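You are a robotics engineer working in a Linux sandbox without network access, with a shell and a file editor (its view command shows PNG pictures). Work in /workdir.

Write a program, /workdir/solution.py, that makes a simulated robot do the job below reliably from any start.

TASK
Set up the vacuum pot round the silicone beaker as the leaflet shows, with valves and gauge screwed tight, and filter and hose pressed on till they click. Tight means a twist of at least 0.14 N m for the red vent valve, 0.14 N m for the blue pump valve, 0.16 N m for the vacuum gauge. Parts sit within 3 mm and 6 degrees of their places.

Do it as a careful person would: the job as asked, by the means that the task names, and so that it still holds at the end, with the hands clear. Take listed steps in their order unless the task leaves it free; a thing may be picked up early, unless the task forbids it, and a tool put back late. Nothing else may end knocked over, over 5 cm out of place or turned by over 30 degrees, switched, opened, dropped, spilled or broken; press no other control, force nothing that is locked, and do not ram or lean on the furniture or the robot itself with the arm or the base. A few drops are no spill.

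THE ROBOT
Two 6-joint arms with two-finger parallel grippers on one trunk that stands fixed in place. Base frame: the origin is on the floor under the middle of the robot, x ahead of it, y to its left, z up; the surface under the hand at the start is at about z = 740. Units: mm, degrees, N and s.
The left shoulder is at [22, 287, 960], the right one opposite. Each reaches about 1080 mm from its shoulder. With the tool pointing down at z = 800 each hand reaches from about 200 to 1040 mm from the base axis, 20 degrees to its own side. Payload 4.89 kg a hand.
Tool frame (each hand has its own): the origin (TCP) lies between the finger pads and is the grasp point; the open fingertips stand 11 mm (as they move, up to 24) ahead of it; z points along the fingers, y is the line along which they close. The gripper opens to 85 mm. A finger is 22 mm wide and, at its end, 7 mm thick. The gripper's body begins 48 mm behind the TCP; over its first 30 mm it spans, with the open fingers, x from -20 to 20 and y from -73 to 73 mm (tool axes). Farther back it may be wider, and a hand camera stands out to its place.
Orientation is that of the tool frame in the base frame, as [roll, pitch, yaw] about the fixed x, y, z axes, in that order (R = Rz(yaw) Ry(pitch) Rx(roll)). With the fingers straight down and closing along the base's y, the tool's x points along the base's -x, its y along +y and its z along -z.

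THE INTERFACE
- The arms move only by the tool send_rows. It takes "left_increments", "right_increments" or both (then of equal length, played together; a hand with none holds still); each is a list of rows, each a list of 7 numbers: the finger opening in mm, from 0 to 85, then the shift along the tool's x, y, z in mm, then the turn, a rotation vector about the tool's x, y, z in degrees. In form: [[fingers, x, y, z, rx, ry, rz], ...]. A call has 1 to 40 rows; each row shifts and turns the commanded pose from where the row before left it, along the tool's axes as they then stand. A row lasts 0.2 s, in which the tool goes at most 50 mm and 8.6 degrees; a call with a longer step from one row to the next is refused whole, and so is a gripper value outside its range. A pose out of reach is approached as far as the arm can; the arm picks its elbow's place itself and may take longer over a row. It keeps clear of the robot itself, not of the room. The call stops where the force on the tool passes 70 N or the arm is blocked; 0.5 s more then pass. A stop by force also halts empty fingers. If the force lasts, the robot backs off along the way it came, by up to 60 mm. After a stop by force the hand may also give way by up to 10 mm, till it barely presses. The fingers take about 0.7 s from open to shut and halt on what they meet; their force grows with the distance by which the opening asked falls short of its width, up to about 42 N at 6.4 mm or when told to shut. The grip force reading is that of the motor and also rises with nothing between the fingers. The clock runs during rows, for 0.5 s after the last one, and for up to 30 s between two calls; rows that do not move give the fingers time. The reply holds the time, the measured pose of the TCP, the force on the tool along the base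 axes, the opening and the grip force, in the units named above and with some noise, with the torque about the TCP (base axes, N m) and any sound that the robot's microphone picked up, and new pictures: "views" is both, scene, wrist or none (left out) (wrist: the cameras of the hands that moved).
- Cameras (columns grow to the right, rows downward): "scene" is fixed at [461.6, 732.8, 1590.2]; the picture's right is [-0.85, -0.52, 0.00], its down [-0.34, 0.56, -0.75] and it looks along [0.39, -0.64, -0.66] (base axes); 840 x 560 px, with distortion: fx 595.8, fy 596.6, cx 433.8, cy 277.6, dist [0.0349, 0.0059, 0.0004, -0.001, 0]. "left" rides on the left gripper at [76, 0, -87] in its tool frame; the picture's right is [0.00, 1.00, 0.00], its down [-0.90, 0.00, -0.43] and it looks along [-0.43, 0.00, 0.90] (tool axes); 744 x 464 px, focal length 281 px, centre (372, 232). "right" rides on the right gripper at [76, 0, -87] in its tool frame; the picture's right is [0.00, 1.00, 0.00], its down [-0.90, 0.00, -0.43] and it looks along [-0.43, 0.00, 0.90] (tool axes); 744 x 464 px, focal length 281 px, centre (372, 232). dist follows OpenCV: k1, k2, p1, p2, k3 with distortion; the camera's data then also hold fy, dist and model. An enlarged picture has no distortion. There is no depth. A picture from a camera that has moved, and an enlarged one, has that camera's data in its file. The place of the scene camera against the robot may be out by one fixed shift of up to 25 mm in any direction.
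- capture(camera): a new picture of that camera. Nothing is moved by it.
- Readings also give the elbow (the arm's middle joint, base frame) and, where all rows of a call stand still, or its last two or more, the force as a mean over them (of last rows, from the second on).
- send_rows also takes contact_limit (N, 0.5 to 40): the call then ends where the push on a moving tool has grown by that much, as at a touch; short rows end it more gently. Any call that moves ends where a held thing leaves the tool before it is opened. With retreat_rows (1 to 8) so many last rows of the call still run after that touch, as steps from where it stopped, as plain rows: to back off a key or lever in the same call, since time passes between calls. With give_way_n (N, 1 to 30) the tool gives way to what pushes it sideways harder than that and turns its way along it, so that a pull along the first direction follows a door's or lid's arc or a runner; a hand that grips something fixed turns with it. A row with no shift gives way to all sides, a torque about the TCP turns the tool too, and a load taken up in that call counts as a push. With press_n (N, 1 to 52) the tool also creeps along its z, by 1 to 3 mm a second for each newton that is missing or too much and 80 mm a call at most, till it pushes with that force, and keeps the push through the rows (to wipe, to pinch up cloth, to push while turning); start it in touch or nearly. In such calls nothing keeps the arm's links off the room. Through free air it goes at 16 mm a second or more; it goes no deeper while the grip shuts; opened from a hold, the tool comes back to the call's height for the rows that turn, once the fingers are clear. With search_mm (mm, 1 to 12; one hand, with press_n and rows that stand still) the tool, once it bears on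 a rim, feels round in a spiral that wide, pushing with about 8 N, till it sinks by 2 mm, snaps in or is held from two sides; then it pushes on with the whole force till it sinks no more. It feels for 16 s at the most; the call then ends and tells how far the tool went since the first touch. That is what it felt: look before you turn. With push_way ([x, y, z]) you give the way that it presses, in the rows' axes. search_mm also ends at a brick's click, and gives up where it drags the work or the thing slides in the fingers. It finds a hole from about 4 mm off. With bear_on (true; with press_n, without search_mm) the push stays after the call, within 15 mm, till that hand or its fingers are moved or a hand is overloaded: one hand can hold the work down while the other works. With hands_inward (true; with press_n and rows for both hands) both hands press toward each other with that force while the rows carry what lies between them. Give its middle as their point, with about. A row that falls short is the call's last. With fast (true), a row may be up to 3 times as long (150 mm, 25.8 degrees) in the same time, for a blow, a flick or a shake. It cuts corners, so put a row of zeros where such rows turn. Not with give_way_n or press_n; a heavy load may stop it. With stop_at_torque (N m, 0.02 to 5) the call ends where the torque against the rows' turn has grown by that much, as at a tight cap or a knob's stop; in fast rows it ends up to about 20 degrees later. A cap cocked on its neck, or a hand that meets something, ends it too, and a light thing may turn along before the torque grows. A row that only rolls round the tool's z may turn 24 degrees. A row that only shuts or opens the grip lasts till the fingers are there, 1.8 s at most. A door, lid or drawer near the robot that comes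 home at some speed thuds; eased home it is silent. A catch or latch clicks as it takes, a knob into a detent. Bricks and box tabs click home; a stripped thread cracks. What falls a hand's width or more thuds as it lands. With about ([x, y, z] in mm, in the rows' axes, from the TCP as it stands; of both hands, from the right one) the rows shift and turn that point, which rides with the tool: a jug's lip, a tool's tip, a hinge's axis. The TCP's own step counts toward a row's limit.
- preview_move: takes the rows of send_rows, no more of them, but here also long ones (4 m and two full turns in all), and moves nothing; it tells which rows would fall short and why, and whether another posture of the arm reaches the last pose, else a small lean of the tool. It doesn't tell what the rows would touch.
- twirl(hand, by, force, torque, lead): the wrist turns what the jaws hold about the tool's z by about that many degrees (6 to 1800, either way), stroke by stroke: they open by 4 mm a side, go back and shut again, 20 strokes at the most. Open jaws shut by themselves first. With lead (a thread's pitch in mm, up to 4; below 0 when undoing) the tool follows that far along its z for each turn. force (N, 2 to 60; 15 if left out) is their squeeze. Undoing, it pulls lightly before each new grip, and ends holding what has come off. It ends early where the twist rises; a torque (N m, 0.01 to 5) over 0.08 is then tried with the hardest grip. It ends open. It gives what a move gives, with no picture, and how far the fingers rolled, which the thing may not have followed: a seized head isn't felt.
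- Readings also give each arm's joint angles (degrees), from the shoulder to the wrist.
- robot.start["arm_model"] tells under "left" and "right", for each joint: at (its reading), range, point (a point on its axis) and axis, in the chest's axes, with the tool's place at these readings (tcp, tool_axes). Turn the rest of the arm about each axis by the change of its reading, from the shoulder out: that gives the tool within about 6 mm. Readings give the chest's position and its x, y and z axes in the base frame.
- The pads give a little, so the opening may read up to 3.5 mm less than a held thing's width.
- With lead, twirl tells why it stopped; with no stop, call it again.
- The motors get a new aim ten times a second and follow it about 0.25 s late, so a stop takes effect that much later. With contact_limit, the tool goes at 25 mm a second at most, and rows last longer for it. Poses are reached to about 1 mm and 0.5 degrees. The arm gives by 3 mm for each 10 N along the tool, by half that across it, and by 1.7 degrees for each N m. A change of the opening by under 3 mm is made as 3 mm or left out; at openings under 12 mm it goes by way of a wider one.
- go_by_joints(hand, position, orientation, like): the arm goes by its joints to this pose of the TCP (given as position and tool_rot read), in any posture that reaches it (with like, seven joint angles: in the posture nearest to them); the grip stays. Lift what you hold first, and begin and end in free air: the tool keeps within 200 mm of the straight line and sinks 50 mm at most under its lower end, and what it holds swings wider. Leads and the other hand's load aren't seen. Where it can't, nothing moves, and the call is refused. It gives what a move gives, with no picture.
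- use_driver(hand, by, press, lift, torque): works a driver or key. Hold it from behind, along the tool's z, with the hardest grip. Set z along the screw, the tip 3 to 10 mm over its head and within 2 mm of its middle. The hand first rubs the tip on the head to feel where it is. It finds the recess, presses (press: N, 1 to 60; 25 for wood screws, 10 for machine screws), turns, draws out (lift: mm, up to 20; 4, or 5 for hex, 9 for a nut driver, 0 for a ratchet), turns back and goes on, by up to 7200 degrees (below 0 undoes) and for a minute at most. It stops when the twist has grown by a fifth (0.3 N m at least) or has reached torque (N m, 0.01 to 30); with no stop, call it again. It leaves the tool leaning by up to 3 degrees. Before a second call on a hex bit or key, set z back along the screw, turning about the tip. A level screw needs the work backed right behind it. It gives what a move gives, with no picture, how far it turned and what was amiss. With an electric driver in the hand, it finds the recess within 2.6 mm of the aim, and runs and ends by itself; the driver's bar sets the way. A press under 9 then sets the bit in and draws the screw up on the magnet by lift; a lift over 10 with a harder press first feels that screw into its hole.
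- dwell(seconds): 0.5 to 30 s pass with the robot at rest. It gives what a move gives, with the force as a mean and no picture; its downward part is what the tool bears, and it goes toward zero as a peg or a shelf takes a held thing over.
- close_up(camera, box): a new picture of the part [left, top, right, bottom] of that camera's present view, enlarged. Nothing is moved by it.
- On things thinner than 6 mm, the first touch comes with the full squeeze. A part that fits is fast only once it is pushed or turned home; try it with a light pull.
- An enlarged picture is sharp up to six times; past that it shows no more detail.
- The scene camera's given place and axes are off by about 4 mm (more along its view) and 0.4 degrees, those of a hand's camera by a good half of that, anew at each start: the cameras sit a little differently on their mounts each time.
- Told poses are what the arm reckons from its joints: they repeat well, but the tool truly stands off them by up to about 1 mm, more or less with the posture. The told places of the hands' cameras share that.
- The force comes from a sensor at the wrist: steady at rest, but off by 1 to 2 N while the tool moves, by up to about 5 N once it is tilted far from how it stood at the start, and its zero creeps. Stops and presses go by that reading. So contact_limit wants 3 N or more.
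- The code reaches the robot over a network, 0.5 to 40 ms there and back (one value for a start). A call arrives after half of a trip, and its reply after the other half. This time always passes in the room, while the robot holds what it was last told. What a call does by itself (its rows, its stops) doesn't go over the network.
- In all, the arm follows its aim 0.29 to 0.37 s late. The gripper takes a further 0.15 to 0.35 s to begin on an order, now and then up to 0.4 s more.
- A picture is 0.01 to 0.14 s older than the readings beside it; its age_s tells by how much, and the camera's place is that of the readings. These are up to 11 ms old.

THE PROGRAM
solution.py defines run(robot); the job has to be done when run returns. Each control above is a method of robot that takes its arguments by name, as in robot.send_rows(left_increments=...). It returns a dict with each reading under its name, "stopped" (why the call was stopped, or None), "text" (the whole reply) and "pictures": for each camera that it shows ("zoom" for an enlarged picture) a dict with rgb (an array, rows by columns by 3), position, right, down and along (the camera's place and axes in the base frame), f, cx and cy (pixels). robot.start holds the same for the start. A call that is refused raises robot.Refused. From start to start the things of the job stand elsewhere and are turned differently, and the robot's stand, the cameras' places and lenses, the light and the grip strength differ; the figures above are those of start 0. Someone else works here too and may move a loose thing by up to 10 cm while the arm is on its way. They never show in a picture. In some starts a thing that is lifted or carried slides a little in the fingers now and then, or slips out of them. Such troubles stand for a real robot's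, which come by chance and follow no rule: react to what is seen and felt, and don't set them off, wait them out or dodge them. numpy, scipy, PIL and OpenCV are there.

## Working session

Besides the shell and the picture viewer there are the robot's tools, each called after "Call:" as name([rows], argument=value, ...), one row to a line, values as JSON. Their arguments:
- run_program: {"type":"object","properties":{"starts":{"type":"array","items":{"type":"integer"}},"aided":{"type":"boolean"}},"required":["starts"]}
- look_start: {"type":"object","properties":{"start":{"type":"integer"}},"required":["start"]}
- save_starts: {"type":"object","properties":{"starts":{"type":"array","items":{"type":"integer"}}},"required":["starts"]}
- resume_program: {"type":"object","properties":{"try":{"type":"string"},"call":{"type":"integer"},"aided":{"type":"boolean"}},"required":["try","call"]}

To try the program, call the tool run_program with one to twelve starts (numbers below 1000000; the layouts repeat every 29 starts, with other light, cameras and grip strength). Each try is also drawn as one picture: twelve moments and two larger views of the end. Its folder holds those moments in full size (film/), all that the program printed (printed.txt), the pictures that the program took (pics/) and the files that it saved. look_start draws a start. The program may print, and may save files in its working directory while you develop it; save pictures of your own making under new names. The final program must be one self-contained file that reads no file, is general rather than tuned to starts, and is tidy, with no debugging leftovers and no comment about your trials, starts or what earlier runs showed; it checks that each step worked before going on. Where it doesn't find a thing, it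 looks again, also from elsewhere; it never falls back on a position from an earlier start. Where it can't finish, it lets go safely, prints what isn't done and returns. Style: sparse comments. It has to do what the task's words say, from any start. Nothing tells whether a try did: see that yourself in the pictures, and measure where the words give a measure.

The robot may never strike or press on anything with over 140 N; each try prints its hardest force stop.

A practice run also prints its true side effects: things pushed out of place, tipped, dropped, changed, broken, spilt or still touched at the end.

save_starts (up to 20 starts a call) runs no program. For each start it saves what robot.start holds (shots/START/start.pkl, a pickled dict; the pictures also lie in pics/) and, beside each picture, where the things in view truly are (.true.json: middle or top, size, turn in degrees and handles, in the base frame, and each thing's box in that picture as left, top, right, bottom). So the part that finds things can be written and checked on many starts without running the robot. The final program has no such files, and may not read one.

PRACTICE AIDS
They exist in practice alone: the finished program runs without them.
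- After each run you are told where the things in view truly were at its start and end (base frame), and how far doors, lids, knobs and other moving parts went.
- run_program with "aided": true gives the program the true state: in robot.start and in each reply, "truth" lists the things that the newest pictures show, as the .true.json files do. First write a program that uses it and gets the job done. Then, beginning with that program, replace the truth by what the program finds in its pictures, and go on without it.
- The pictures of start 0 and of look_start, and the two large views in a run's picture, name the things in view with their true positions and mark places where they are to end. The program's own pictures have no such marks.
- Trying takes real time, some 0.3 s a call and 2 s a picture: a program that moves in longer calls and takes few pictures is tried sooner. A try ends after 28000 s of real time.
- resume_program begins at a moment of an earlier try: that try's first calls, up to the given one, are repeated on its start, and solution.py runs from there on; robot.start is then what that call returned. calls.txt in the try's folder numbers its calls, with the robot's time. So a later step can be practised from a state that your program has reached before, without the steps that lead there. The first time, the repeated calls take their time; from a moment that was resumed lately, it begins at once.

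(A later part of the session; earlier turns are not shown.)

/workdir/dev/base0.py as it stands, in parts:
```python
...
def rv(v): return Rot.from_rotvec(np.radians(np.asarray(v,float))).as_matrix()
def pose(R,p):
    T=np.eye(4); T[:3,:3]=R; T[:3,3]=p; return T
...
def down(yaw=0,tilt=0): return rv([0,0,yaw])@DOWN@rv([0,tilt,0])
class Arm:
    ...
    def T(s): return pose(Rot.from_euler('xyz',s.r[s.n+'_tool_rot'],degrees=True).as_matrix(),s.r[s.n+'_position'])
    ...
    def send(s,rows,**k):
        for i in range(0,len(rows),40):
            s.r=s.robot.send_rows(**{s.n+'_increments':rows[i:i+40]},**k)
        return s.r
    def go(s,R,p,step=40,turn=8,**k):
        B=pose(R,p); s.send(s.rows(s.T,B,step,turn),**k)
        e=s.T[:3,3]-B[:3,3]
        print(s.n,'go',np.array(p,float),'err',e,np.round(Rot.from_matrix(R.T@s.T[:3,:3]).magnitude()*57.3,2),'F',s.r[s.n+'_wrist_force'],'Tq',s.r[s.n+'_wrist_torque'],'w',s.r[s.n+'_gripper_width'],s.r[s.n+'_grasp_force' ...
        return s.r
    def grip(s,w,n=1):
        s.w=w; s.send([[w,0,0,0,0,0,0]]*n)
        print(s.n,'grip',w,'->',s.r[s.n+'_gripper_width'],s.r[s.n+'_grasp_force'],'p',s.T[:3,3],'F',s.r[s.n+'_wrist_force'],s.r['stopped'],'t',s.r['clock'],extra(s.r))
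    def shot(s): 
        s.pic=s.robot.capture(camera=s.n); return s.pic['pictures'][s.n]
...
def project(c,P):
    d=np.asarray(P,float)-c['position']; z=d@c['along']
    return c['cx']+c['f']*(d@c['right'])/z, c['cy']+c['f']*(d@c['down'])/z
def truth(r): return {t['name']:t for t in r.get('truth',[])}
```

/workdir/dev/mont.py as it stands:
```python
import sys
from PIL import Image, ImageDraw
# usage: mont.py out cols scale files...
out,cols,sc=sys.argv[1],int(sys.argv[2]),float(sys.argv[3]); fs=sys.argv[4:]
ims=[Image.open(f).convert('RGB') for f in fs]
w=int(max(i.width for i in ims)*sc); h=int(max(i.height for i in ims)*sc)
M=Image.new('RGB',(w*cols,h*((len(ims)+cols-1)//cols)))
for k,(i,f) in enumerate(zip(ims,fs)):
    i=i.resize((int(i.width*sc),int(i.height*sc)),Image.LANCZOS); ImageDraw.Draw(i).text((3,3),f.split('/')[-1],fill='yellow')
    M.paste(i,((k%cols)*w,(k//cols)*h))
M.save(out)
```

View /workdir/v/a.png

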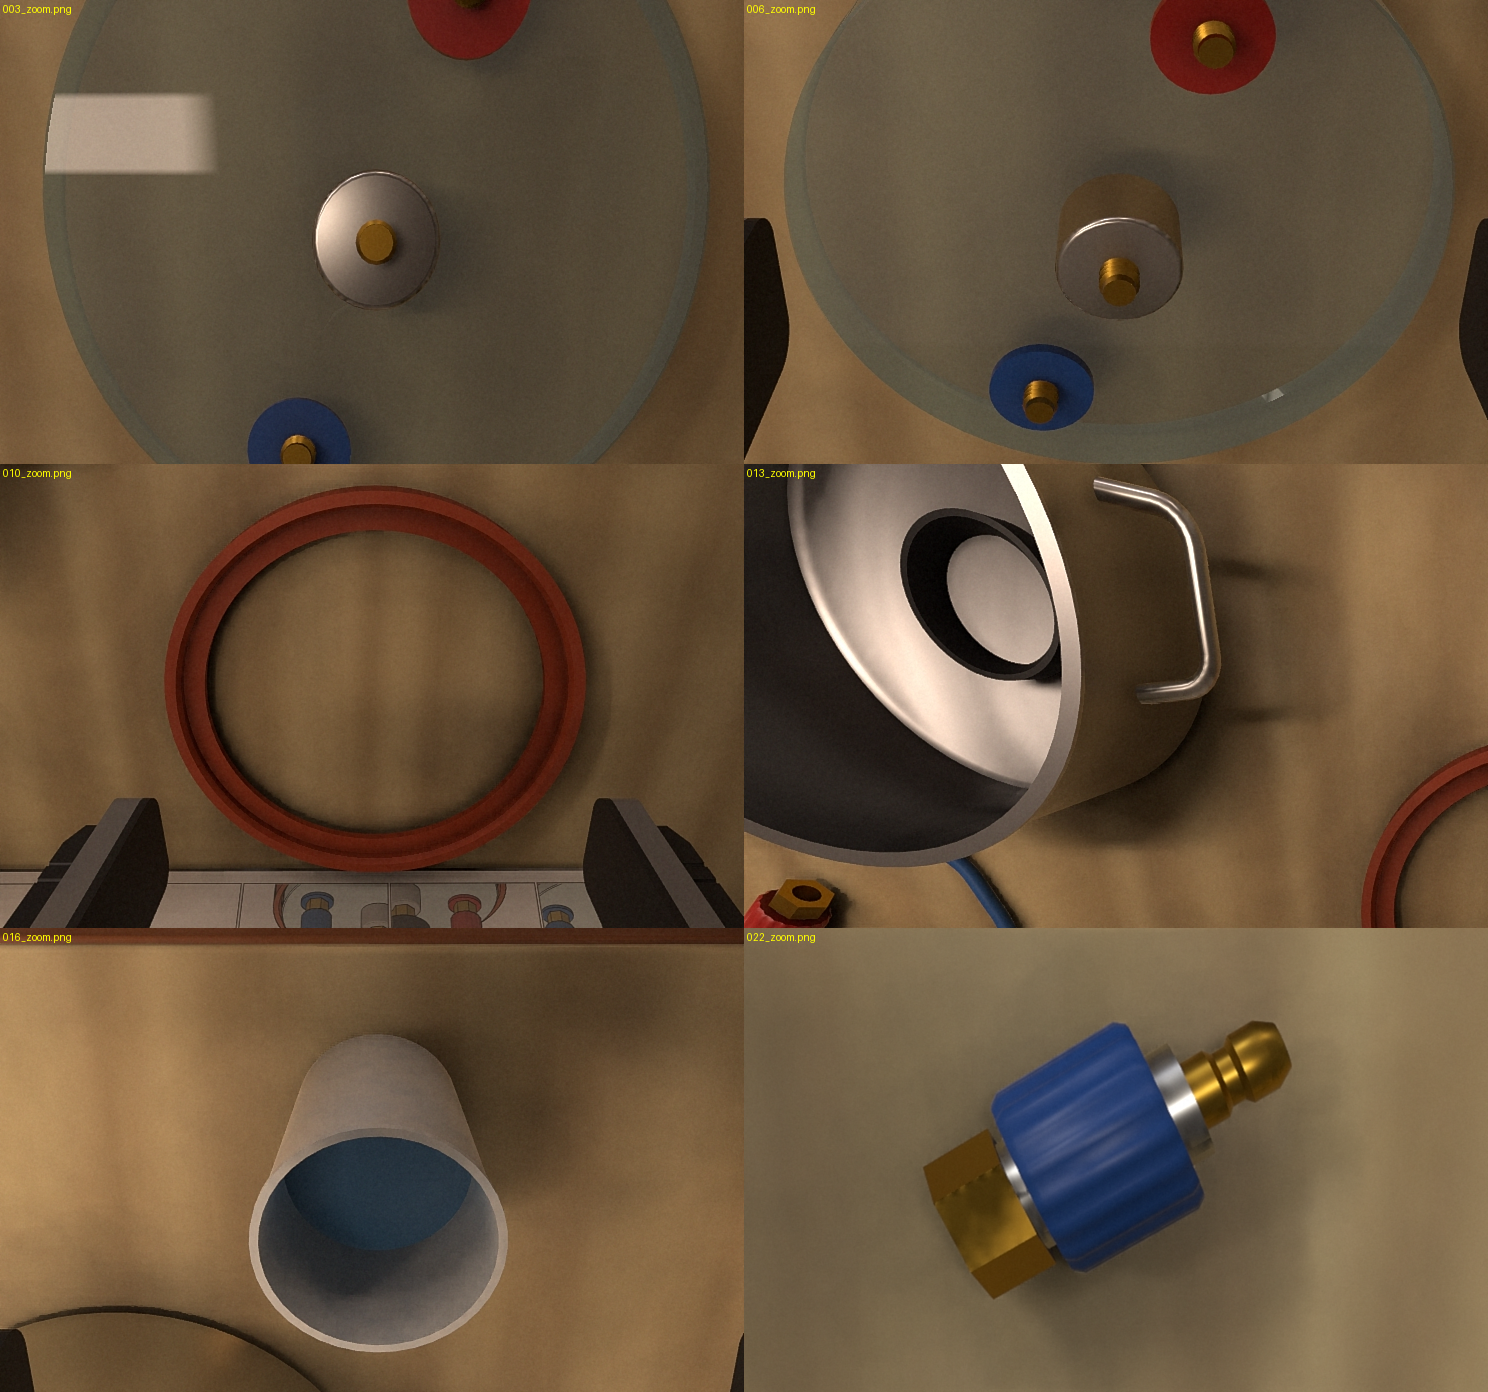

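View /workdir/v/b.png

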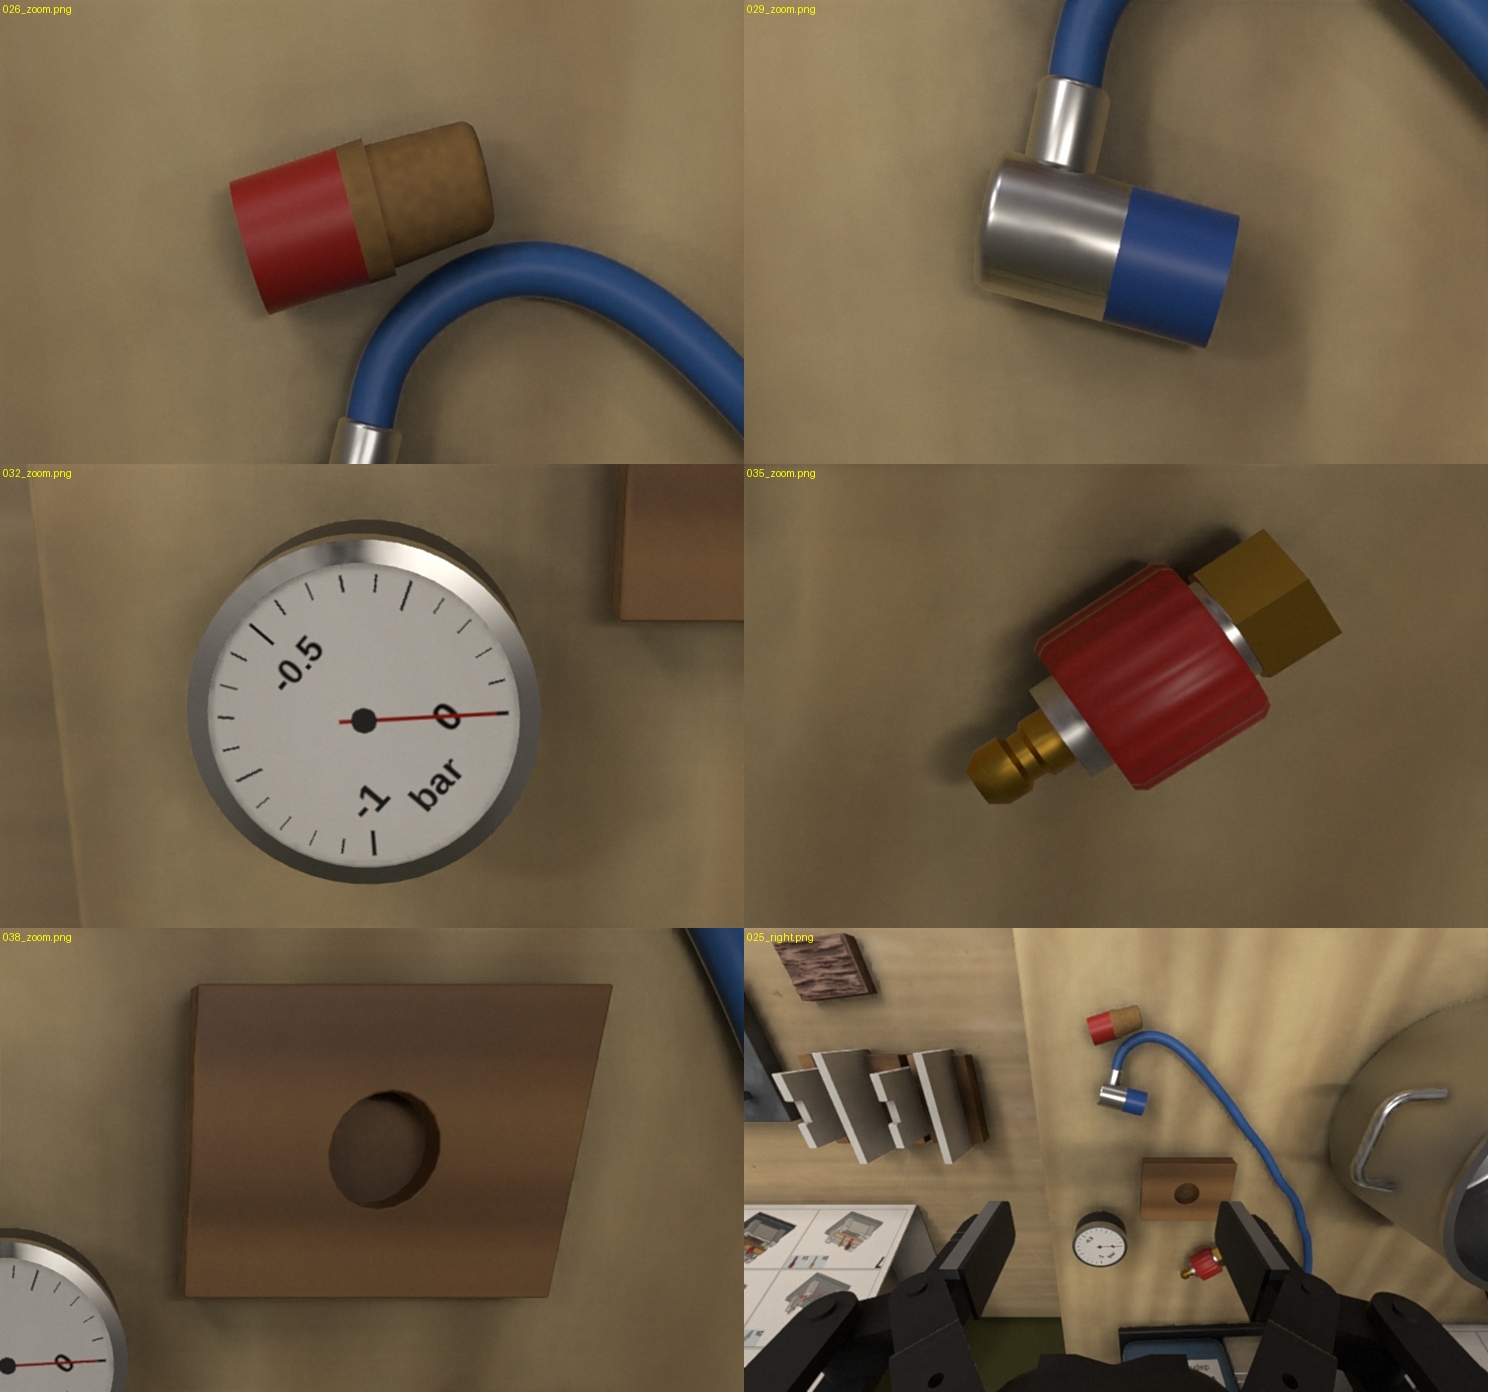

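```bash
cd /workdir; cat > /tmp/b.py <<'E'
import pickle,numpy as np,sys
sys.path.insert(0,'dev')
from base0 import *
from PIL import Image
ims=[]
for s in range(29):
    st=pickle.load(open(f'shots/{s}/start.pkl','rb'))
    o=''
    for h in ('left','right'):
        R=Rot.from_euler('xyz',st[h+'_tool_rot'],degrees=True).as_matrix(); c=st['pictures'][h]
        o+=f"{R.T@(c['position']-st[h+'_position'])} {np.round(R.T@c['along'],3).tolist()} f{c['f']} {c['cx']},{c['cy']} {c['rgb'].shape[:2]} {c.get('dist','')} | "
        if s<6: ims.append(c['rgb'])
    print(s,o, st['pictures']['scene']['f'], st['arm_model']['left']['point'][0])
Image.fromarray(np.vstack([np.hstack(ims[i:i+2]) for i in range(0,8,2)])).save('v/a.png')
print(st['pictures']['left'].keys())
E
python3 /tmp/b.py
```

```text
0 [ 76.6  -0.1 -88.4] [-0.43, 0.0, 0.903] f280.9 372.0,232.0 (464, 744)  | [ 75.8   0.2 -87.4] [-0.431, 0.0, 0.902] f280.9 372.0,232.0 (464, 744)  |  595.8 [60.0, 420.0, 0.0]
1 [ 75.4    0.85 -88.1 ] [-0.429, -0.0, 0.903] f280.9 372.0,232.0 (464, 744)  | [ 75.75  -0.03 -87.53] [-0.43, -0.001, 0.903] f280.9 372.0,232.0 (464, 744)  |  663.8 [60.0, 420.0, 0.0]
2 [ 76.2  -0.8 -88. ] [-0.431, 0.001, 0.902] f280.9 372.0,232.0 (464, 744)  | [ 75.55  -0.2  -87.63] [-0.43, 0.001, 0.903] f280.9 372.0,232.0 (464, 744)  |  761.5 [60.0, 420.0, 0.0]
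3 [ 75.6   -0.73 -88.  ] [-0.431, -0.0, 0.903] f280.9 372.0,232.0 (464, 744)  | [ 75.6    0.07 -87.8 ] [-0.43, -0.001, 0.903] f280.9 372.0,232.0 (464, 744)  |  690.2 [60.0, 420.0, 0.0]
4 [ 76.2    0.67 -88.1 ] [-0.43, -0.0, 0.903] f280.9 372.0,232.0 (464, 744)  | [ 75.8   -0.24 -87.5 ] [-0.43, 0.002, 0.903] f280.9 372.0,232.0 (464, 744)  |  601.7 [60.0, 420.0, 0.0]
5 [ 75.34  -0.71 -88.33] [-0.429, -0.001, 0.903] f280.9 372.0,232.0 (464, 744)  | [ 75.35  -0.2  -87.23] [-0.429, -0.001, 0.903] f280.9 372.0,232.0 (464, 744)  |  578.7 [60.0, 420.0, 0.0]
6 [ 75.2   -0.47 -88.4 ] [-0.43, 0.001, 0.903] f280.9 372.0,232.0 (464, 744)  | [ 75.75   0.4  -87.53] [-0.431, 0.001, 0.902] f280.9 372.0,232.0 (464, 744)  |  761.5 [60.0, 420.0, 0.0]
7 [ 75.5   -0.73 -88.2 ] [-0.43, -0.0, 0.903] f280.9 372.0,232.0 (464, 744)  | [ 75.5   0.2 -87.5] [-0.43, -0.001, 0.903] f280.9 372.0,232.0 (464, 744)  |  695.6 [60.0, 420.0, 0.0]
8 [ 75.7   -0.73 -87.6 ] [-0.431, -0.0, 0.902] f280.9 372.0,232.0 (464, 744)  | [ 75.35   0.17 -87.33] [-0.431, 0.0, 0.902] f280.9 372.0,232.0 (464, 744)  |  719.5 [60.0, 420.0, 0.0]
9 [ 75.2  -0.5 -87.7] [-0.431, -0.001, 0.902] f280.9 372.0,232.0 (464, 744)  | [ 75.5   0.3 -87.2] [-0.431, -0.001, 0.902] f280.9 372.0,232.0 (464, 744)  |  752.6 [60.0, 420.0, 0.0]
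10 [ 76.4    0.53 -88.1 ] [-0.43, -0.001, 0.903] f280.9 372.0,232.0 (464, 744)  | [ 75.9   -0.23 -87.2 ] [-0.43, -0.0, 0.903] f280.9 372.0,232.0 (464, 744)  |  761.5 [60.0, 420.0, 0.0]
11 [ 75.     0.07 -88.  ] [-0.43, -0.001, 0.903] f280.9 372.0,232.0 (464, 744)  | [ 75.6   0.1 -87.5] [-0.43, -0.002, 0.903] f280.9 372.0,232.0 (464, 744)  |  557.8 [60.0, 420.0, 0.0]
12 [ 75.3  -0.3 -88.3] [-0.431, -0.001, 0.902] f280.9 372.0,232.0 (464, 744)  | [ 75.6   0.4 -87.2] [-0.431, -0.0, 0.902] f280.9 372.0,232.0 (464, 744)  |  761.5 [60.0, 420.0, 0.0]
13 [ 74.9  -0.1 -88.1] [-0.43, -0.0, 0.903] f280.9 372.0,232.0 (464, 744)  | [ 75.39   0.13 -87.76] [-0.43, -0.0, 0.903] f280.9 372.0,232.0 (464, 744)  |  565.9 [60.0, 420.0, 0.0]
14 [ 75.95   0.5  -87.67] [-0.431, -0.0, 0.903] f280.9 372.0,232.0 (464, 744)  | [ 75.9    0.32 -87.5 ] [-0.43, -0.001, 0.903] f280.9 372.0,232.0 (464, 744)  |  761.5 [60.0, 420.0, 0.0]
15 [ 75.3   0.7 -88.4] [-0.432, 0.001, 0.902] f280.9 372.0,232.0 (464, 744)  | [ 76.    0.3 -87.6] [-0.432, -0.0, 0.902] f280.9 372.0,232.0 (464, 744)  |  727.8 [60.0, 420.0, 0.0]
16 [ 74.85   0.12 -88.63] [-0.429, -0.001, 0.904] f280.9 372.0,232.0 (464, 744)  | [ 75.9   0.2 -87.7] [-0.429, -0.001, 0.903] f280.9 372.0,232.0 (464, 744)  |  761.5 [60.0, 420.0, 0.0]
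17 [ 76.4   -0.43 -87.9 ] [-0.431, 0.001, 0.902] f280.9 372.0,232.0 (464, 744)  | [ 75.4  -0.2 -87.5] [-0.43, 0.001, 0.903] f280.9 372.0,232.0 (464, 744)  |  626.1 [60.0, 420.0, 0.0]
18 [ 75.4   0.9 -88.3] [-0.43, -0.0, 0.903] f280.9 372.0,232.0 (464, 744)  | [ 75.7   0.3 -87.4] [-0.43, 0.0, 0.903] f280.9 372.0,232.0 (464, 744)  |  668.8 [60.0, 420.0, 0.0]
19 [ 76.3  -0.7 -88.3] [-0.431, 0.0, 0.902] f280.9 372.0,232.0 (464, 744)  | [ 75.6  -0.3 -87.6] [-0.431, -0.0, 0.902] f280.9 372.0,232.0 (464, 744)  |  559.4 [60.0, 420.0, 0.0]
20 [ 76.15  -0.2  -87.87] [-0.431, 0.001, 0.903] f280.9 372.0,232.0 (464, 744)  | [ 75.7   0.1 -87.5] [-0.43, 0.001, 0.903] f280.9 372.0,232.0 (464, 744)  |  673.0 [60.0, 420.0, 0.0]
21 [ 75.1   -0.53 -88.5 ] [-0.43, -0.001, 0.903] f280.9 372.0,232.0 (464, 744)  | [ 75.6   0.  -87.7] [-0.429, -0.002, 0.903] f280.9 372.0,232.0 (464, 744)  |  750.4 [60.0, 420.0, 0.0]
22 [ 76.45   0.3  -88.03] [-0.429, 0.002, 0.903] f280.9 372.0,232.0 (464, 744)  | [ 75.85   0.   -87.63] [-0.429, 0.001, 0.903] f280.9 372.0,232.0 (464, 744)  |  646.6 [60.0, 420.0, 0.0]
23 [ 76.  -0. -88.] [-0.43, -0.001, 0.903] f280.9 372.0,232.0 (464, 744)  | [ 75.95   0.1  -87.47] [-0.43, -0.001, 0.903] f280.9 372.0,232.0 (464, 744)  |  698.8 [60.0, 420.0, 0.0]
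24 [ 76.79  -0.13 -88.07] [-0.429, 0.001, 0.903] f280.9 372.0,232.0 (464, 744)  | [ 75.75  -0.5  -87.53] [-0.43, 0.001, 0.903] f280.9 372.0,232.0 (464, 744)  |  761.5 [60.0, 420.0, 0.0]
25 [ 76.     0.77 -88.3 ] [-0.431, 0.001, 0.902] f280.9 372.0,232.0 (464, 744)  | [ 75.91  -0.3  -87.44] [-0.432, 0.0, 0.902] f280.9 372.0,232.0 (464, 744)  |  761.5 [60.0, 420.0, 0.0]
26 [ 76.6  -0.1 -88.2] [-0.429, -0.0, 0.903] f280.9 372.0,232.0 (464, 744)  | [ 75.7   -0.53 -87.7 ] [-0.43, -0.001, 0.903] f280.9 372.0,232.0 (464, 744)  |  761.5 [60.0, 420.0, 0.0]
27 [ 75.35  -0.64 -87.63] [-0.432, 0.001, 0.902] f280.9 372.0,232.0 (464, 744)  | [ 75.4    0.22 -87.46] [-0.432, 0.001, 0.902] f280.9 372.0,232.0 (464, 744)  |  698.8 [60.0, 420.0, 0.0]
28 [ 75.6   0.7 -87.8] [-0.43, -0.002, 0.903] f280.9 372.0,232.0 (464, 744)  | [ 75.9    0.07 -87.5 ] [-0.43, -0.001, 0.903] f280.9 372.0,232.0 (464, 744)  |  756.0 [60.0, 420.0, 0.0]
dict_keys(['position', 'right', 'down', 'along', 'f', 'cx', 'cy', 'age_s', 'rgb'])
```

View /workdir/v/a.png

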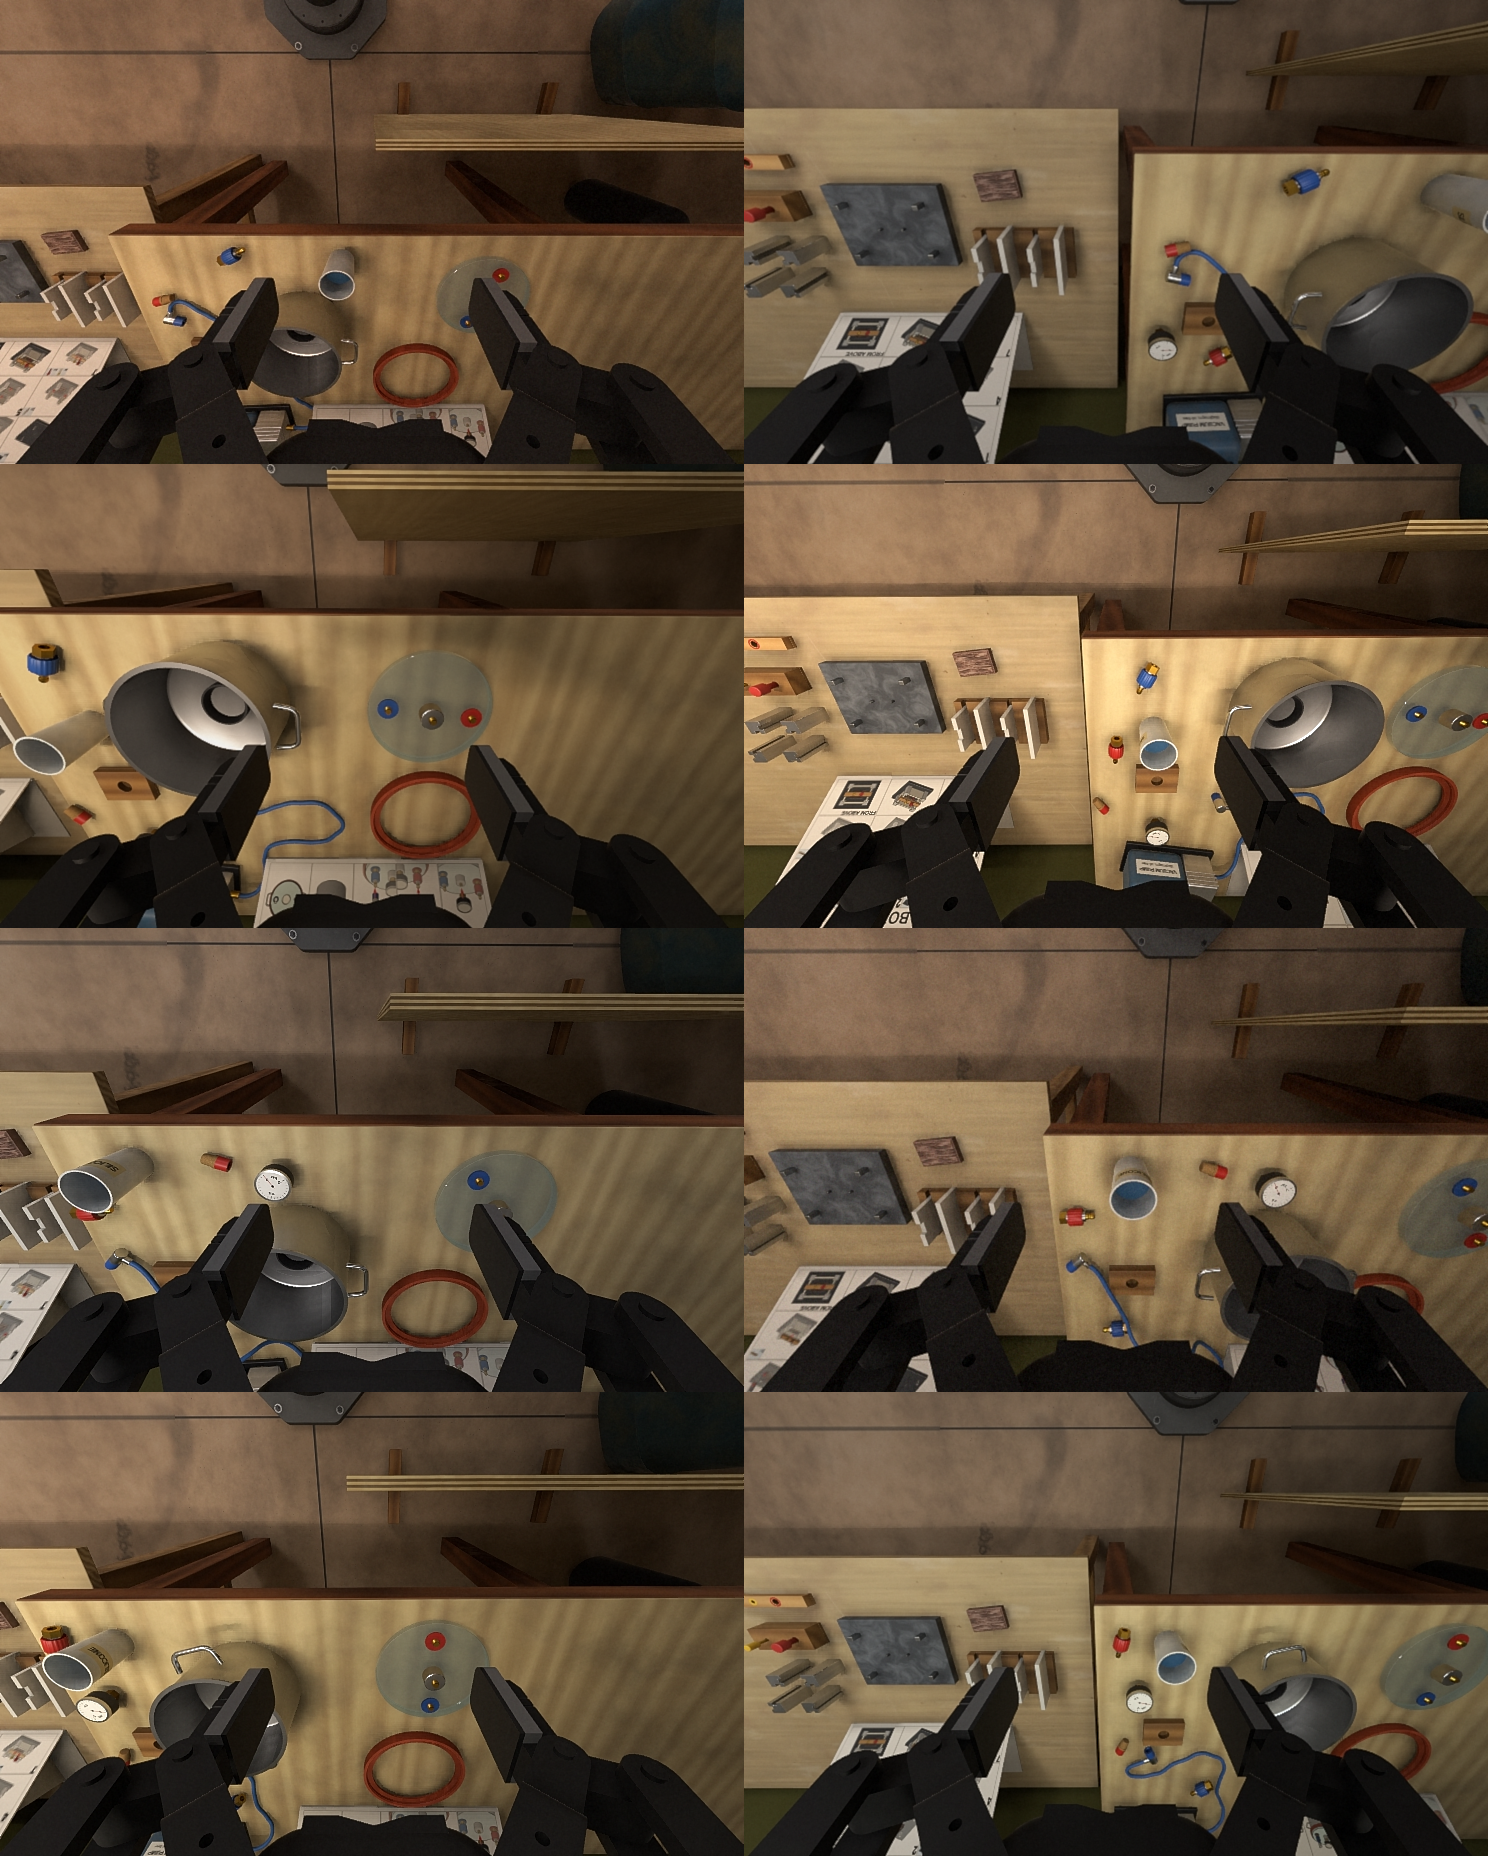

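```bash
cd /workdir/dev; cat > kin0.py <<'E'
X_,Y_,Z_=np.eye(3)
class Kin:
    UP,FORE,SIDE,LINK,HAND=425.,392.,134.,100.,242.1
    def __init__(s,robot,name):
        m=robot.start['arm_model'][name]; s.s=1. if name=='left' else -1.
        s.base=np.array(m['point'][0])+[0,0,round(robot.start['chest position'][2])]
        s.range=np.delete(np.array(m['range']),2,0)
    def ik(s,T):
        z=T[:3,2]; w=T[:3,3]-s.HAND*z-s.base; r=np.hypot(*w[:2])
        if r<s.SIDE+50: return None
        psi=np.arctan2(w[1],w[0])+s.s*np.arcsin(s.SIDE/r)
        e=np.array([np.cos(psi),np.sin(psi),0]); n=np.array([-e[1],e[0],0])
        u=np.cross(z,n); k=np.linalg.norm(u)
        if k<1e-3: return None
        u/=k; w1=w-s.LINK*u; a,b=w1@e,w1[2]
        c=(a*a+b*b-s.UP**2-s.FORE**2)/(2*s.UP*s.FORE)
        if abs(c)>1: return None
        q3=np.arccos(c); q2=np.arctan2(a,b)-np.arctan2(s.FORE*np.sin(q3),s.UP+s.FORE*c)
        lean=(np.arctan2(u@e,u[2])+np.pi/2)%(2*np.pi)-np.pi/2
        q4=q2+q3+np.pi/2-lean; q5=np.arccos(-s.s*(z@n))
        q6=-s.s*np.arctan2(np.cross(-u,T[:3,0])@z,-u@T[:3,0])
        return np.degrees([-s.s*psi,q2,q3,q4,q5,q6])
    def fk(s,q):
        q1,q2,q3,q4,q5,q6=np.radians(q); psi=-s.s*q1
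        e=np.array([np.cos(psi),np.sin(psi),0]); n=np.array([-e[1],e[0],0])
        d=lambda a: np.sin(a)*e+np.cos(a)*Z_
        el=s.base+s.UP*d(q2); w1=el+s.FORE*d(q2+q3); u=d(q2+q3-q4+np.pi/2)
        z=-s.s*n*np.cos(q5)+np.cross(n,u)*np.sin(q5)
        w2=w1-s.s*s.SIDE*n+s.LINK*u
        x=-u*np.cos(q6)-s.s*np.sin(q6)*np.cross(z,-u)
        return pose(np.c_[x,np.cross(z,x),z],w2+s.HAND*z)
E
cat > /tmp/c.py <<'E'
import sys,types,glob,json
exec(open('/workdir/dev/base0.py').read()); exec(open('/workdir/dev/kin0.py').read())
for s in range(0,29,5):
    st=pickle.load(open(f'/workdir/shots/{s}/start.pkl','rb')); rb=types.SimpleNamespace(start=st)
    for h in ('left','right'):
        K=Kin(rb,h); A=Arm(rb,h); q=K.ik(A.T); print(q-np.delete(st[h+'_joint angles'],2), np.abs(K.fk(q)-A.T).max(), K.fk(np.delete(st['arm_model'][h]['at'],2))[:3,3]-A.T[:3,3])
        # against the product of exponentials
        m=st['arm_model'][h]; dq=np.random.uniform(-30,30,7); dq[2]=0
        T=np.eye(4)
        for i in range(7):
            R=rv(np.array(m['axis'][i])*dq[i]); p=np.array(m['point'][i]); T=T@pose(R,p-R@p)
        T=T@pose(np.array(m['tool_axes']).T,m['tcp']); T[2,3]+=960
        q=np.delete(np.array(m['at'])+dq,2); print('   ',np.abs(K.fk(q)-T).max(0),K.ik(T)-q)
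E
python3 /tmp/c.py
```

```text
[-0.05 -0.02 -0.02  0.06  0.   -0.05] 1.1368683772161603e-13 [ 0.05 -0.21 -0.02]
    [0.   0.   0.   0.06] [ 0.01 -0.   -0.   -0.    0.01  0.  ]
[-0.07  0.04 -0.04 -0.09  0.   -0.07] 1.1368683772161603e-13 [ 0.01  0.34 -0.26]
    [0.   0.   0.   0.08] [ 0.01 -0.   -0.01 -0.01 -0.    0.01]
[-0.02 -0.    0.04  0.13  0.01 -0.02] 2.2737367544323206e-13 [-0.11  0.17  0.15]
    [0.   0.   0.   0.07] [-0.    0.   -0.01 -0.   -0.    0.  ]
[ 0.01  0.   -0.04 -0.04  0.03  0.01] 5.684341886080802e-14 [ 0.05 -0.08 -0.05]
    [0.   0.   0.   0.09] [ 0.01  0.01 -0.01  0.   -0.01  0.  ]
[ 0.08 -0.02 -0.02 -0.04  0.   -0.02] 5.684341886080802e-14 [-0.05  0.2  -0.2 ]
    [0.  0.  0.  0.1] [-0.    0.   -0.01 -0.01  0.    0.  ]
[-0.06 -0.01 -0.05 -0.06  0.    0.04] 2.2737367544323206e-13 [ 0.21  0.14 -0.24]
    [0.   0.   0.   0.09] [ 0.02  0.02 -0.02 -0.02  0.    0.02]
[ 0.02  0.05 -0.05 -0.    0.    0.02] 2.895449659656167e-16 [-0.06  0.07  0.1 ]
    [0.   0.   0.   0.11] [-0.   -0.01 -0.01 -0.01  0.   -0.  ]
[-0.01 -0.01 -0.01 -0.03  0.   -0.01] 2.842170943040401e-14 [ 0.03  0.08 -0.07]
    [0.   0.   0.   0.08] [-0.01  0.01 -0.02 -0.02 -0.01 -0.01]
[ 0.02  0.01 -0.07 -0.07 -0.01  0.02] 1.1368683772161603e-13 [ 0.03  0.22 -0.13]
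    [0.   0.   0.   0.16] [-0.    0.   -0.03 -0.02  0.   -0.  ]
[ 0.   -0.02  0.06  0.04  0.    0.  ] 5.684341886080802e-14 [ 0.09  0.32 -0.  ]
    [0.   0.   0.   0.04] [-0.01  0.01 -0.   -0.01  0.   -0.  ]
[-0.   -0.02 -0.02  0.06  0.   -0.1 ] 8.526512829121202e-14 [ 0.03  0.09 -0.19]
    [0.   0.   0.   0.06] [-0.   -0.01  0.   -0.    0.    0.  ]
[-0.04 -0.05 -0.01 -0.07 -0.    0.06] 2.2737367544323206e-13 [ 0.22  0.14 -0.17]
    [0.   0.   0.   0.07] [-0.   -0.   -0.01 -0.01  0.    0.  ]
```

```bash
cd /workdir/dev; cat >> kin0.py <<'E'
class Arm(Arm):
    def __init__(s,robot,name):
        super().__init__(robot,name); s.K=Kin(robot,name)
    def jgo(s,R,p,step=40,turn=8,**k):
        B=pose(R,p); q1=s.K.ik(B); A=s.T; q0=s.K.ik(A)
        if q1 is None: raise RuntimeError(f'unreachable {p}')
        n=1
        while True:
            Ts=[A]+[s.K.fk(q0+(q1-q0)*i/n) for i in range(1,n+1)]
            rows=sum((s.rows(a,b,step,turn) for a,b in zip(Ts,Ts[1:])),[])
            if len(rows)==n: break
            n+=1
        s.send(rows); return s.go(R,p,**k)
    def scene(s,P,half):
        c=s.robot.start['pictures']['scene']
        u,v=project(c,P); z=(np.array(P)-c['position'])@c['along']; h=half*c['f']/z
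        b=[max(0,u-h*1.5),max(0,v-h),min(840,u+h*1.5),min(560,v+h)]
        r=s.robot.close_up(camera='scene',box=[int(x) for x in b]); s.last=r; return r['pictures']['zoom']
    def tr(s,*names):
        t=truth(s.robot.capture(camera='scene'))
        for n in t:
            if any(k in n for k in names): print('   truth',n,t[n]['centre'],t[n]['yaw'],t[n]['tilt'],t[n]['foot_top_z'])
        return t
E
cat > e2.py <<'E'
def run(robot):
    L=Arm(robot,'left'); R=Arm(robot,'right'); th=truth(robot.start)
    P=np.array(th['vacuum pot']['centre']); b=np.array(th['silicone beaker']['centre'])
    D=down()
    L.jgo(D,[b[0],b[1],1040]); L.go(D,[b[0],b[1],948],step=20); L.go(D,[b[0],b[1],948])
    for w in (62,56,53,50): L.grip(w)
    L.shot(); L.scene(L.T[:3,3],120)
    L.go(D,[b[0],b[1],1075],step=15); L.tr('beaker')
    L.go(D,[P[0],P[1],1075],step=15); L.go(D,[P[0],P[1],1075]); L.shot(); L.tr('beaker')
    L.go(D,[P[0],P[1],985],step=15); L.shot()
    L.go(D,[P[0],P[1],940],step=4,contact_limit=5); L.shot(); L.tr('beaker','pot')
    L.grip(70); L.go(D,[P[0],P[1],1060],step=20); L.shot(); L.tr('beaker','pot')
    g=np.array(th['rubber gasket']['centre'])
    G=down(90); e=np.array([-1.,0,0])
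    p=g+e*88
    L.grip(45)
    L.jgo(G,[p[0],p[1],1000]); L.shot(); L.go(G,[p[0],p[1],905],step=15); L.shot(); L.scene(L.T[:3,3],60)
    L.go(G,[p[0],p[1],880],step=2,contact_limit=4)
    z=L.T[2,3]; L.go(G,[p[0],p[1],z+9]); L.grip(0); L.shot(); L.scene(L.T[:3,3],60)
    L.go(G,[p[0],p[1],1030],step=15); L.tr('gasket'); L.scene(L.T[:3,3]-e*88,130); L.shot()
E
cat base0.py kin0.py e2.py > ../solution.py
```

```text
(no output)
```

Call:
run_program(starts=[0], aided=true)

```text
start 0: the program ran to its end; ended at 40 s after 41 calls; force stops 0; side effects: vp gasket is still touched; picture: runs/005_start0/film.png
truly, at the start (base frame, mm): vacuum pot middle [787.0, 30.0, 929.0], turned -92.0 degrees; silicone beaker middle [633.0, 115.0, 918.0], turned 71.0 degrees; rubber gasket middle [940.0, 270.0, 887.0], turned -90.0 degrees; acrylic lid middle [712.0, 385.0, 899.0], turned -22.0 degrees; red vent valve middle [940.0, -144.0, 891.0], turned 129.0 degrees; blue pump valve middle [616.0, -77.0, 891.0], turned -62.0 degrees; vacuum gauge middle [893.0, -247.0, 897.0], turned 138.0 degrees; air filter middle [719.0, -233.0, 887.0], turned 106.0 degrees; blue hose coupler middle [766.0, -227.0, 886.0], turned 166.0 degrees; gauge block middle [855.0, -170.0, 885.0], turned -90.0 degrees
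truly, at the end (base frame, mm): vacuum pot middle [787.0, 30.0, 929.0], turned -92.0 degrees; silicone beaker middle [788.0, 30.0, 926.0], turned 71.0 degrees; rubber gasket middle [940.0, 270.0, 1008.0], turned -90.0 degrees; acrylic lid middle [712.0, 385.0, 899.0], turned -22.0 degrees; red vent valve middle [940.0, -144.0, 891.0], turned 129.0 degrees; blue pump valve middle [616.0, -77.0, 891.0], turned -62.0 degrees; vacuum gauge middle [893.0, -247.0, 897.0], turned 138.0 degrees; air filter middle [719.0, -233.0, 887.0], turned 106.0 degrees; blue hose coupler middle [766.0, -227.0, 886.0], turned 166.0 degrees; vacuum pot leaflet middle [1143.0, 238.0, 1010.0], turned -90.0 degrees; blue vacuum hose middle [910.0, -70.0, 887.0]; gauge block middle [855.0, -170.0, 885.0], turned -90.0 degrees
e force on the tool changed by as much as was asked; the commanded pose now lies on the row's line, as far along as the tool got"]
   truth vacuum pot [787.0, 30.0, 929.0] -92.0 0 [878.0, 980.0]
   truth silicone beaker [788.0, 30.0, 926.0] 71.0 0 [886.0, 966.0]
   truth vacuum pot leaflet [1143.0, 238.0, 1010.0] -90.0 0 [878.0, 1143.0]
left grip 70 -> 70.3 0.0 p [787.5  30.  956.4] F [-1.2, -0.6, -0.3] None t 24.1 ["left joints allow a turn about the tool's z of: [190.0, -150.0]"]
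left go [ 787.   30. 1060.] err [-0.8 -0.2 -0.1] 0.1 F [-0.7, -0.4, 0.0] Tq [0.07, -0.1, 0.02] w 70.3 0.1 None t 25.9 ["left joints allow a turn about the tool's z of: [190.0, -150.0]"]
   truth vacuum pot [787.0, 30.0, 929.0] -92.0 0 [878.0, 980.0]
   truth silicone beaker [788.0, 30.0, 926.0] 71.0 0 [886.0, 966.0]
   truth vacuum pot leaflet [1143.0, 238.0, 1010.0] -90.0 0 [878.0, 1143.0]
left grip 45 -> 45.1 0.2 p [ 786.2   29.9 1060. ] F [-0.6, -0.6, -0.2] None t 27.5 ["left joints allow a turn about the tool's z of: [190.0, -150.0]"]
left go [ 852.  270. 1000.] err [ 0.1 -0.4 -1. ] 0.42 F [-0.8, -0.2, -0.5] Tq [0.04, -0.13, 0.03] w 45.1 0.2 None t 31.5 ["left joints allow a turn about the tool's z of: [260.0, -80.0]"]
left go [852. 270. 905.] err [-0.6  1.3  1. ] 0.32 F [-0.4, -0.3, 0.1] Tq [0.05, -0.07, 0.02] w 45.1 0.1 None t 33.6 ["left joints allow a turn about the tool's z of: [260.0, -80.0]"]
left go [852. 270. 880.] err [-0.1  0.7 19.6] 0.37 F [-1.7, -0.7, 1.4] Tq [0.08, -0.27, 0.04] w 45.1 0.1 stopped in row 5 (left hand): the force on the tool changed by as much as was asked; the commanded pose now lies on the row's line, as far along as the tool got t 35.2 ["left joints allow a turn about the tool's z of: [260.0, -80.0]", "stopped in row 5 (left hand): the force on the tool changed by as much as was asked; the commanded pose now lies on the row's line, as far along as the tool got"]
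left go [852.  270.  908.6] err [ 0.3 -0.1 -0.2] 0.25 F [-1.1, -0.5, 0.1] Tq [0.1, -0.17, 0.02] w 45.1 0.0 None t 36.1 ["left joints allow a turn about the tool's z of: [260.0, -80.0]"]
left grip 0 -> 18.1 42.0 p [852.3 269.9 908.6] F [-0.4, -0.9, -0.2] None t 37.6 ["left joints allow a turn about the tool's z of: [260.0, -80.0]"]
left go [ 852.  270. 1030.] err [-0.8  0.3 -0.6] 0.24 F [-0.9, -0.6, -1.4] Tq [0.08, -0.07, 0.01] w 18.1 41.5 None t 40.1 ["left joints allow a turn about the tool's z of: [260.0, -80.0]"]
   truth rubber gasket [940.0, 270.0, 1008.0] -90.0 0 [998.0, 1017.0]
```

```bash
cd /workdir; d=$(ls -d runs/* | tail -1); echo $d; sed 's/\["left joints.*//' $d/printed.txt; ls $d/pics | grep png | tr '\n' ' '; python3 dev/mont.py v/a.png 3 0.8 $(ls $d/pics/*.png | grep -v -e scene -e 000_)
```

```text
runs/005_start0
left go [ 633.  115. 1040.] err [ 0.   0.2 -0.1] 0.0 F [-0.8, -0.1, -0.2] Tq [0.02, -0.12, 0.03] w 85.1 0.0 None t 3.2 
left go [633. 115. 948.] err [0.7 0.  0.3] 0.1 F [-0.5, 0.0, -0.2] Tq [0.01, -0.08, 0.03] w 85.1 0.1 None t 4.9 
left go [633. 115. 948.] err [-0.7  0.4  0.1] 0.0 F [-0.5, -0.5, 0.4] Tq [0.09, -0.08, 0.04] w 85.1 0.1 None t 5.8 
left grip 62 -> 62.5 0.1 p [632.2 115.4 948.2] F [-0.3, -0.3, 0.2] None t 7.0 
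left grip 56 -> 56.2 0.1 p [632.2 115.4 948.2] F [-0.4, -0.7, 0.2] None t 8.3 
left grip 53 -> 55.1 20.2 p [632.3 115.3 948.3] F [-0.6, -0.4, 2.7] None t 9.8 
left grip 50 -> 55.1 24.6 p [632.3 115.3 948.3] F [-0.9, -0.4, 2.8] None t 11.3 
left go [ 633.  115. 1075.] err [-0.1  0.3  0.2] 0.0 F [-1.2, -0.5, -0.6] Tq [0.09, -0.17, 0.0] w 55.1 24.8 None t 13.9 
   truth silicone beaker [634.0, 115.0, 1044.0] 71.0 0 [1004.0, 1084.0]
left go [ 787.   30. 1075.] err [0.2 0.  0.5] 0.0 F [-0.7, -0.2, -0.9] Tq [0.03, -0.11, 0.02] w 55.1 24.5 None t 17.0 
left go [ 787.   30. 1075.] err [0.1 0.1 0. ] 0.0 F [-0.6, -0.2, -1.1] Tq [0.03, -0.09, 0.03] w 55.1 24.7 None t 17.9 
   truth silicone beaker [788.0, 30.0, 1044.0] 71.0 0 [1004.0, 1084.0]
left go [787.  30. 985.] err [ 0.2 -0.1 -0.8] 0.0 F [0.0, 0.0, -0.9] Tq [0.01, -0.02, 0.05] w 55.1 24.2 None t 20.1 
left go [787.  30. 940.] err [ 0.4  0.  16.4] 0.1 F [-1.1, -0.6, 1.1] Tq [0.12, -0.2, 0.04] w 55.1 24.3 stopped in row 10 (left hand): the force on the tool changed by as much as was asked; the commanded pose now lies on the row's line, as far along as the tool got t 22.7 
   truth vacuum pot [787.0, 30.0, 929.0] -92.0 0 [878.0, 980.0]
   truth silicone beaker [788.0, 30.0, 926.0] 71.0 0 [886.0, 966.0]
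   truth vacuum pot leaflet [1143.0, 238.0, 1010.0] -90.0 0 [878.0, 1143.0]
left grip 70 -> 70.3 0.0 p [787.5  30.  956.4] F [-1.2, -0.6, -0.3] None t 24.1 
left go [ 787.   30. 1060.] err [-0.8 -0.2 -0.1] 0.1 F [-0.7, -0.4, 0.0] Tq [0.07, -0.1, 0.02] w 70.3 0.1 None t 25.9 
   truth vacuum pot [787.0, 30.0, 929.0] -92.0 0 [878.0, 980.0]
   truth silicone beaker [788.0, 30.0, 926.0] 71.0 0 [886.0, 966.0]
   truth vacuum pot leaflet [1143.0, 238.0, 1010.0] -90.0 0 [878.0, 1143.0]
left grip 45 -> 45.1 0.2 p [ 786.2   29.9 1060. ] F [-0.6, -0.6, -0.2] None t 27.5 
left go [ 852.  270. 1000.] err [ 0.1 -0.4 -1. ] 0.42 F [-0.8, -0.2, -0.5] Tq [0.04, -0.13, 0.03] w 45.1 0.2 None t 31.5 
left go [852. 270. 905.] err [-0.6  1.3  1. ] 0.32 F [-0.4, -0.3, 0.1] Tq [0.05, -0.07, 0.02] w 45.1 0.1 None t 33.6 
left go [852. 270. 880.] err [-0.1  0.7 19.6] 0.37 F [-1.7, -0.7, 1.4] Tq [0.08, -0.27, 0.04] w 45.1 0.1 stopped in row 5 (left hand): the force on the tool changed by as much as was asked; the commanded pose now lies on the row's line, as far along as the tool got t 35.2 
left go [852.  270.  908.6] err [ 0.3 -0.1 -0.2] 0.25 F [-1.1, -0.5, 0.1] Tq [0.1, -0.17, 0.02] w 45.1 0.0 None t 36.1 
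left grip 0 -> 18.1 42.0 p [852.3 269.9 908.6] F [-0.4, -0.9, -0.2] None t 37.6 
left go [ 852.  270. 1030.] err [-0.8  0.3 -0.6] 0.24 F [-0.9, -0.6, -1.4] Tq [0.08, -0.07, 0.01] w 18.1 41.5 None t 40.1 
   truth rubber gasket [940.0, 270.0, 1008.0] -90.0 0 [998.0, 1017.0]
000_left.png 000_right.png 000_scene.png 011_left.png 012_zoom.png 014_scene.png 017_left.png 018_scene.png 020_left.png 022_left.png 023_scene.png 026_left.png 027_scene.png 032_left.png 034_left.png 035_zoom.png 040_left.png 041_zoom.png 043_scene.png 044_zoom.png 045_left.png 
```

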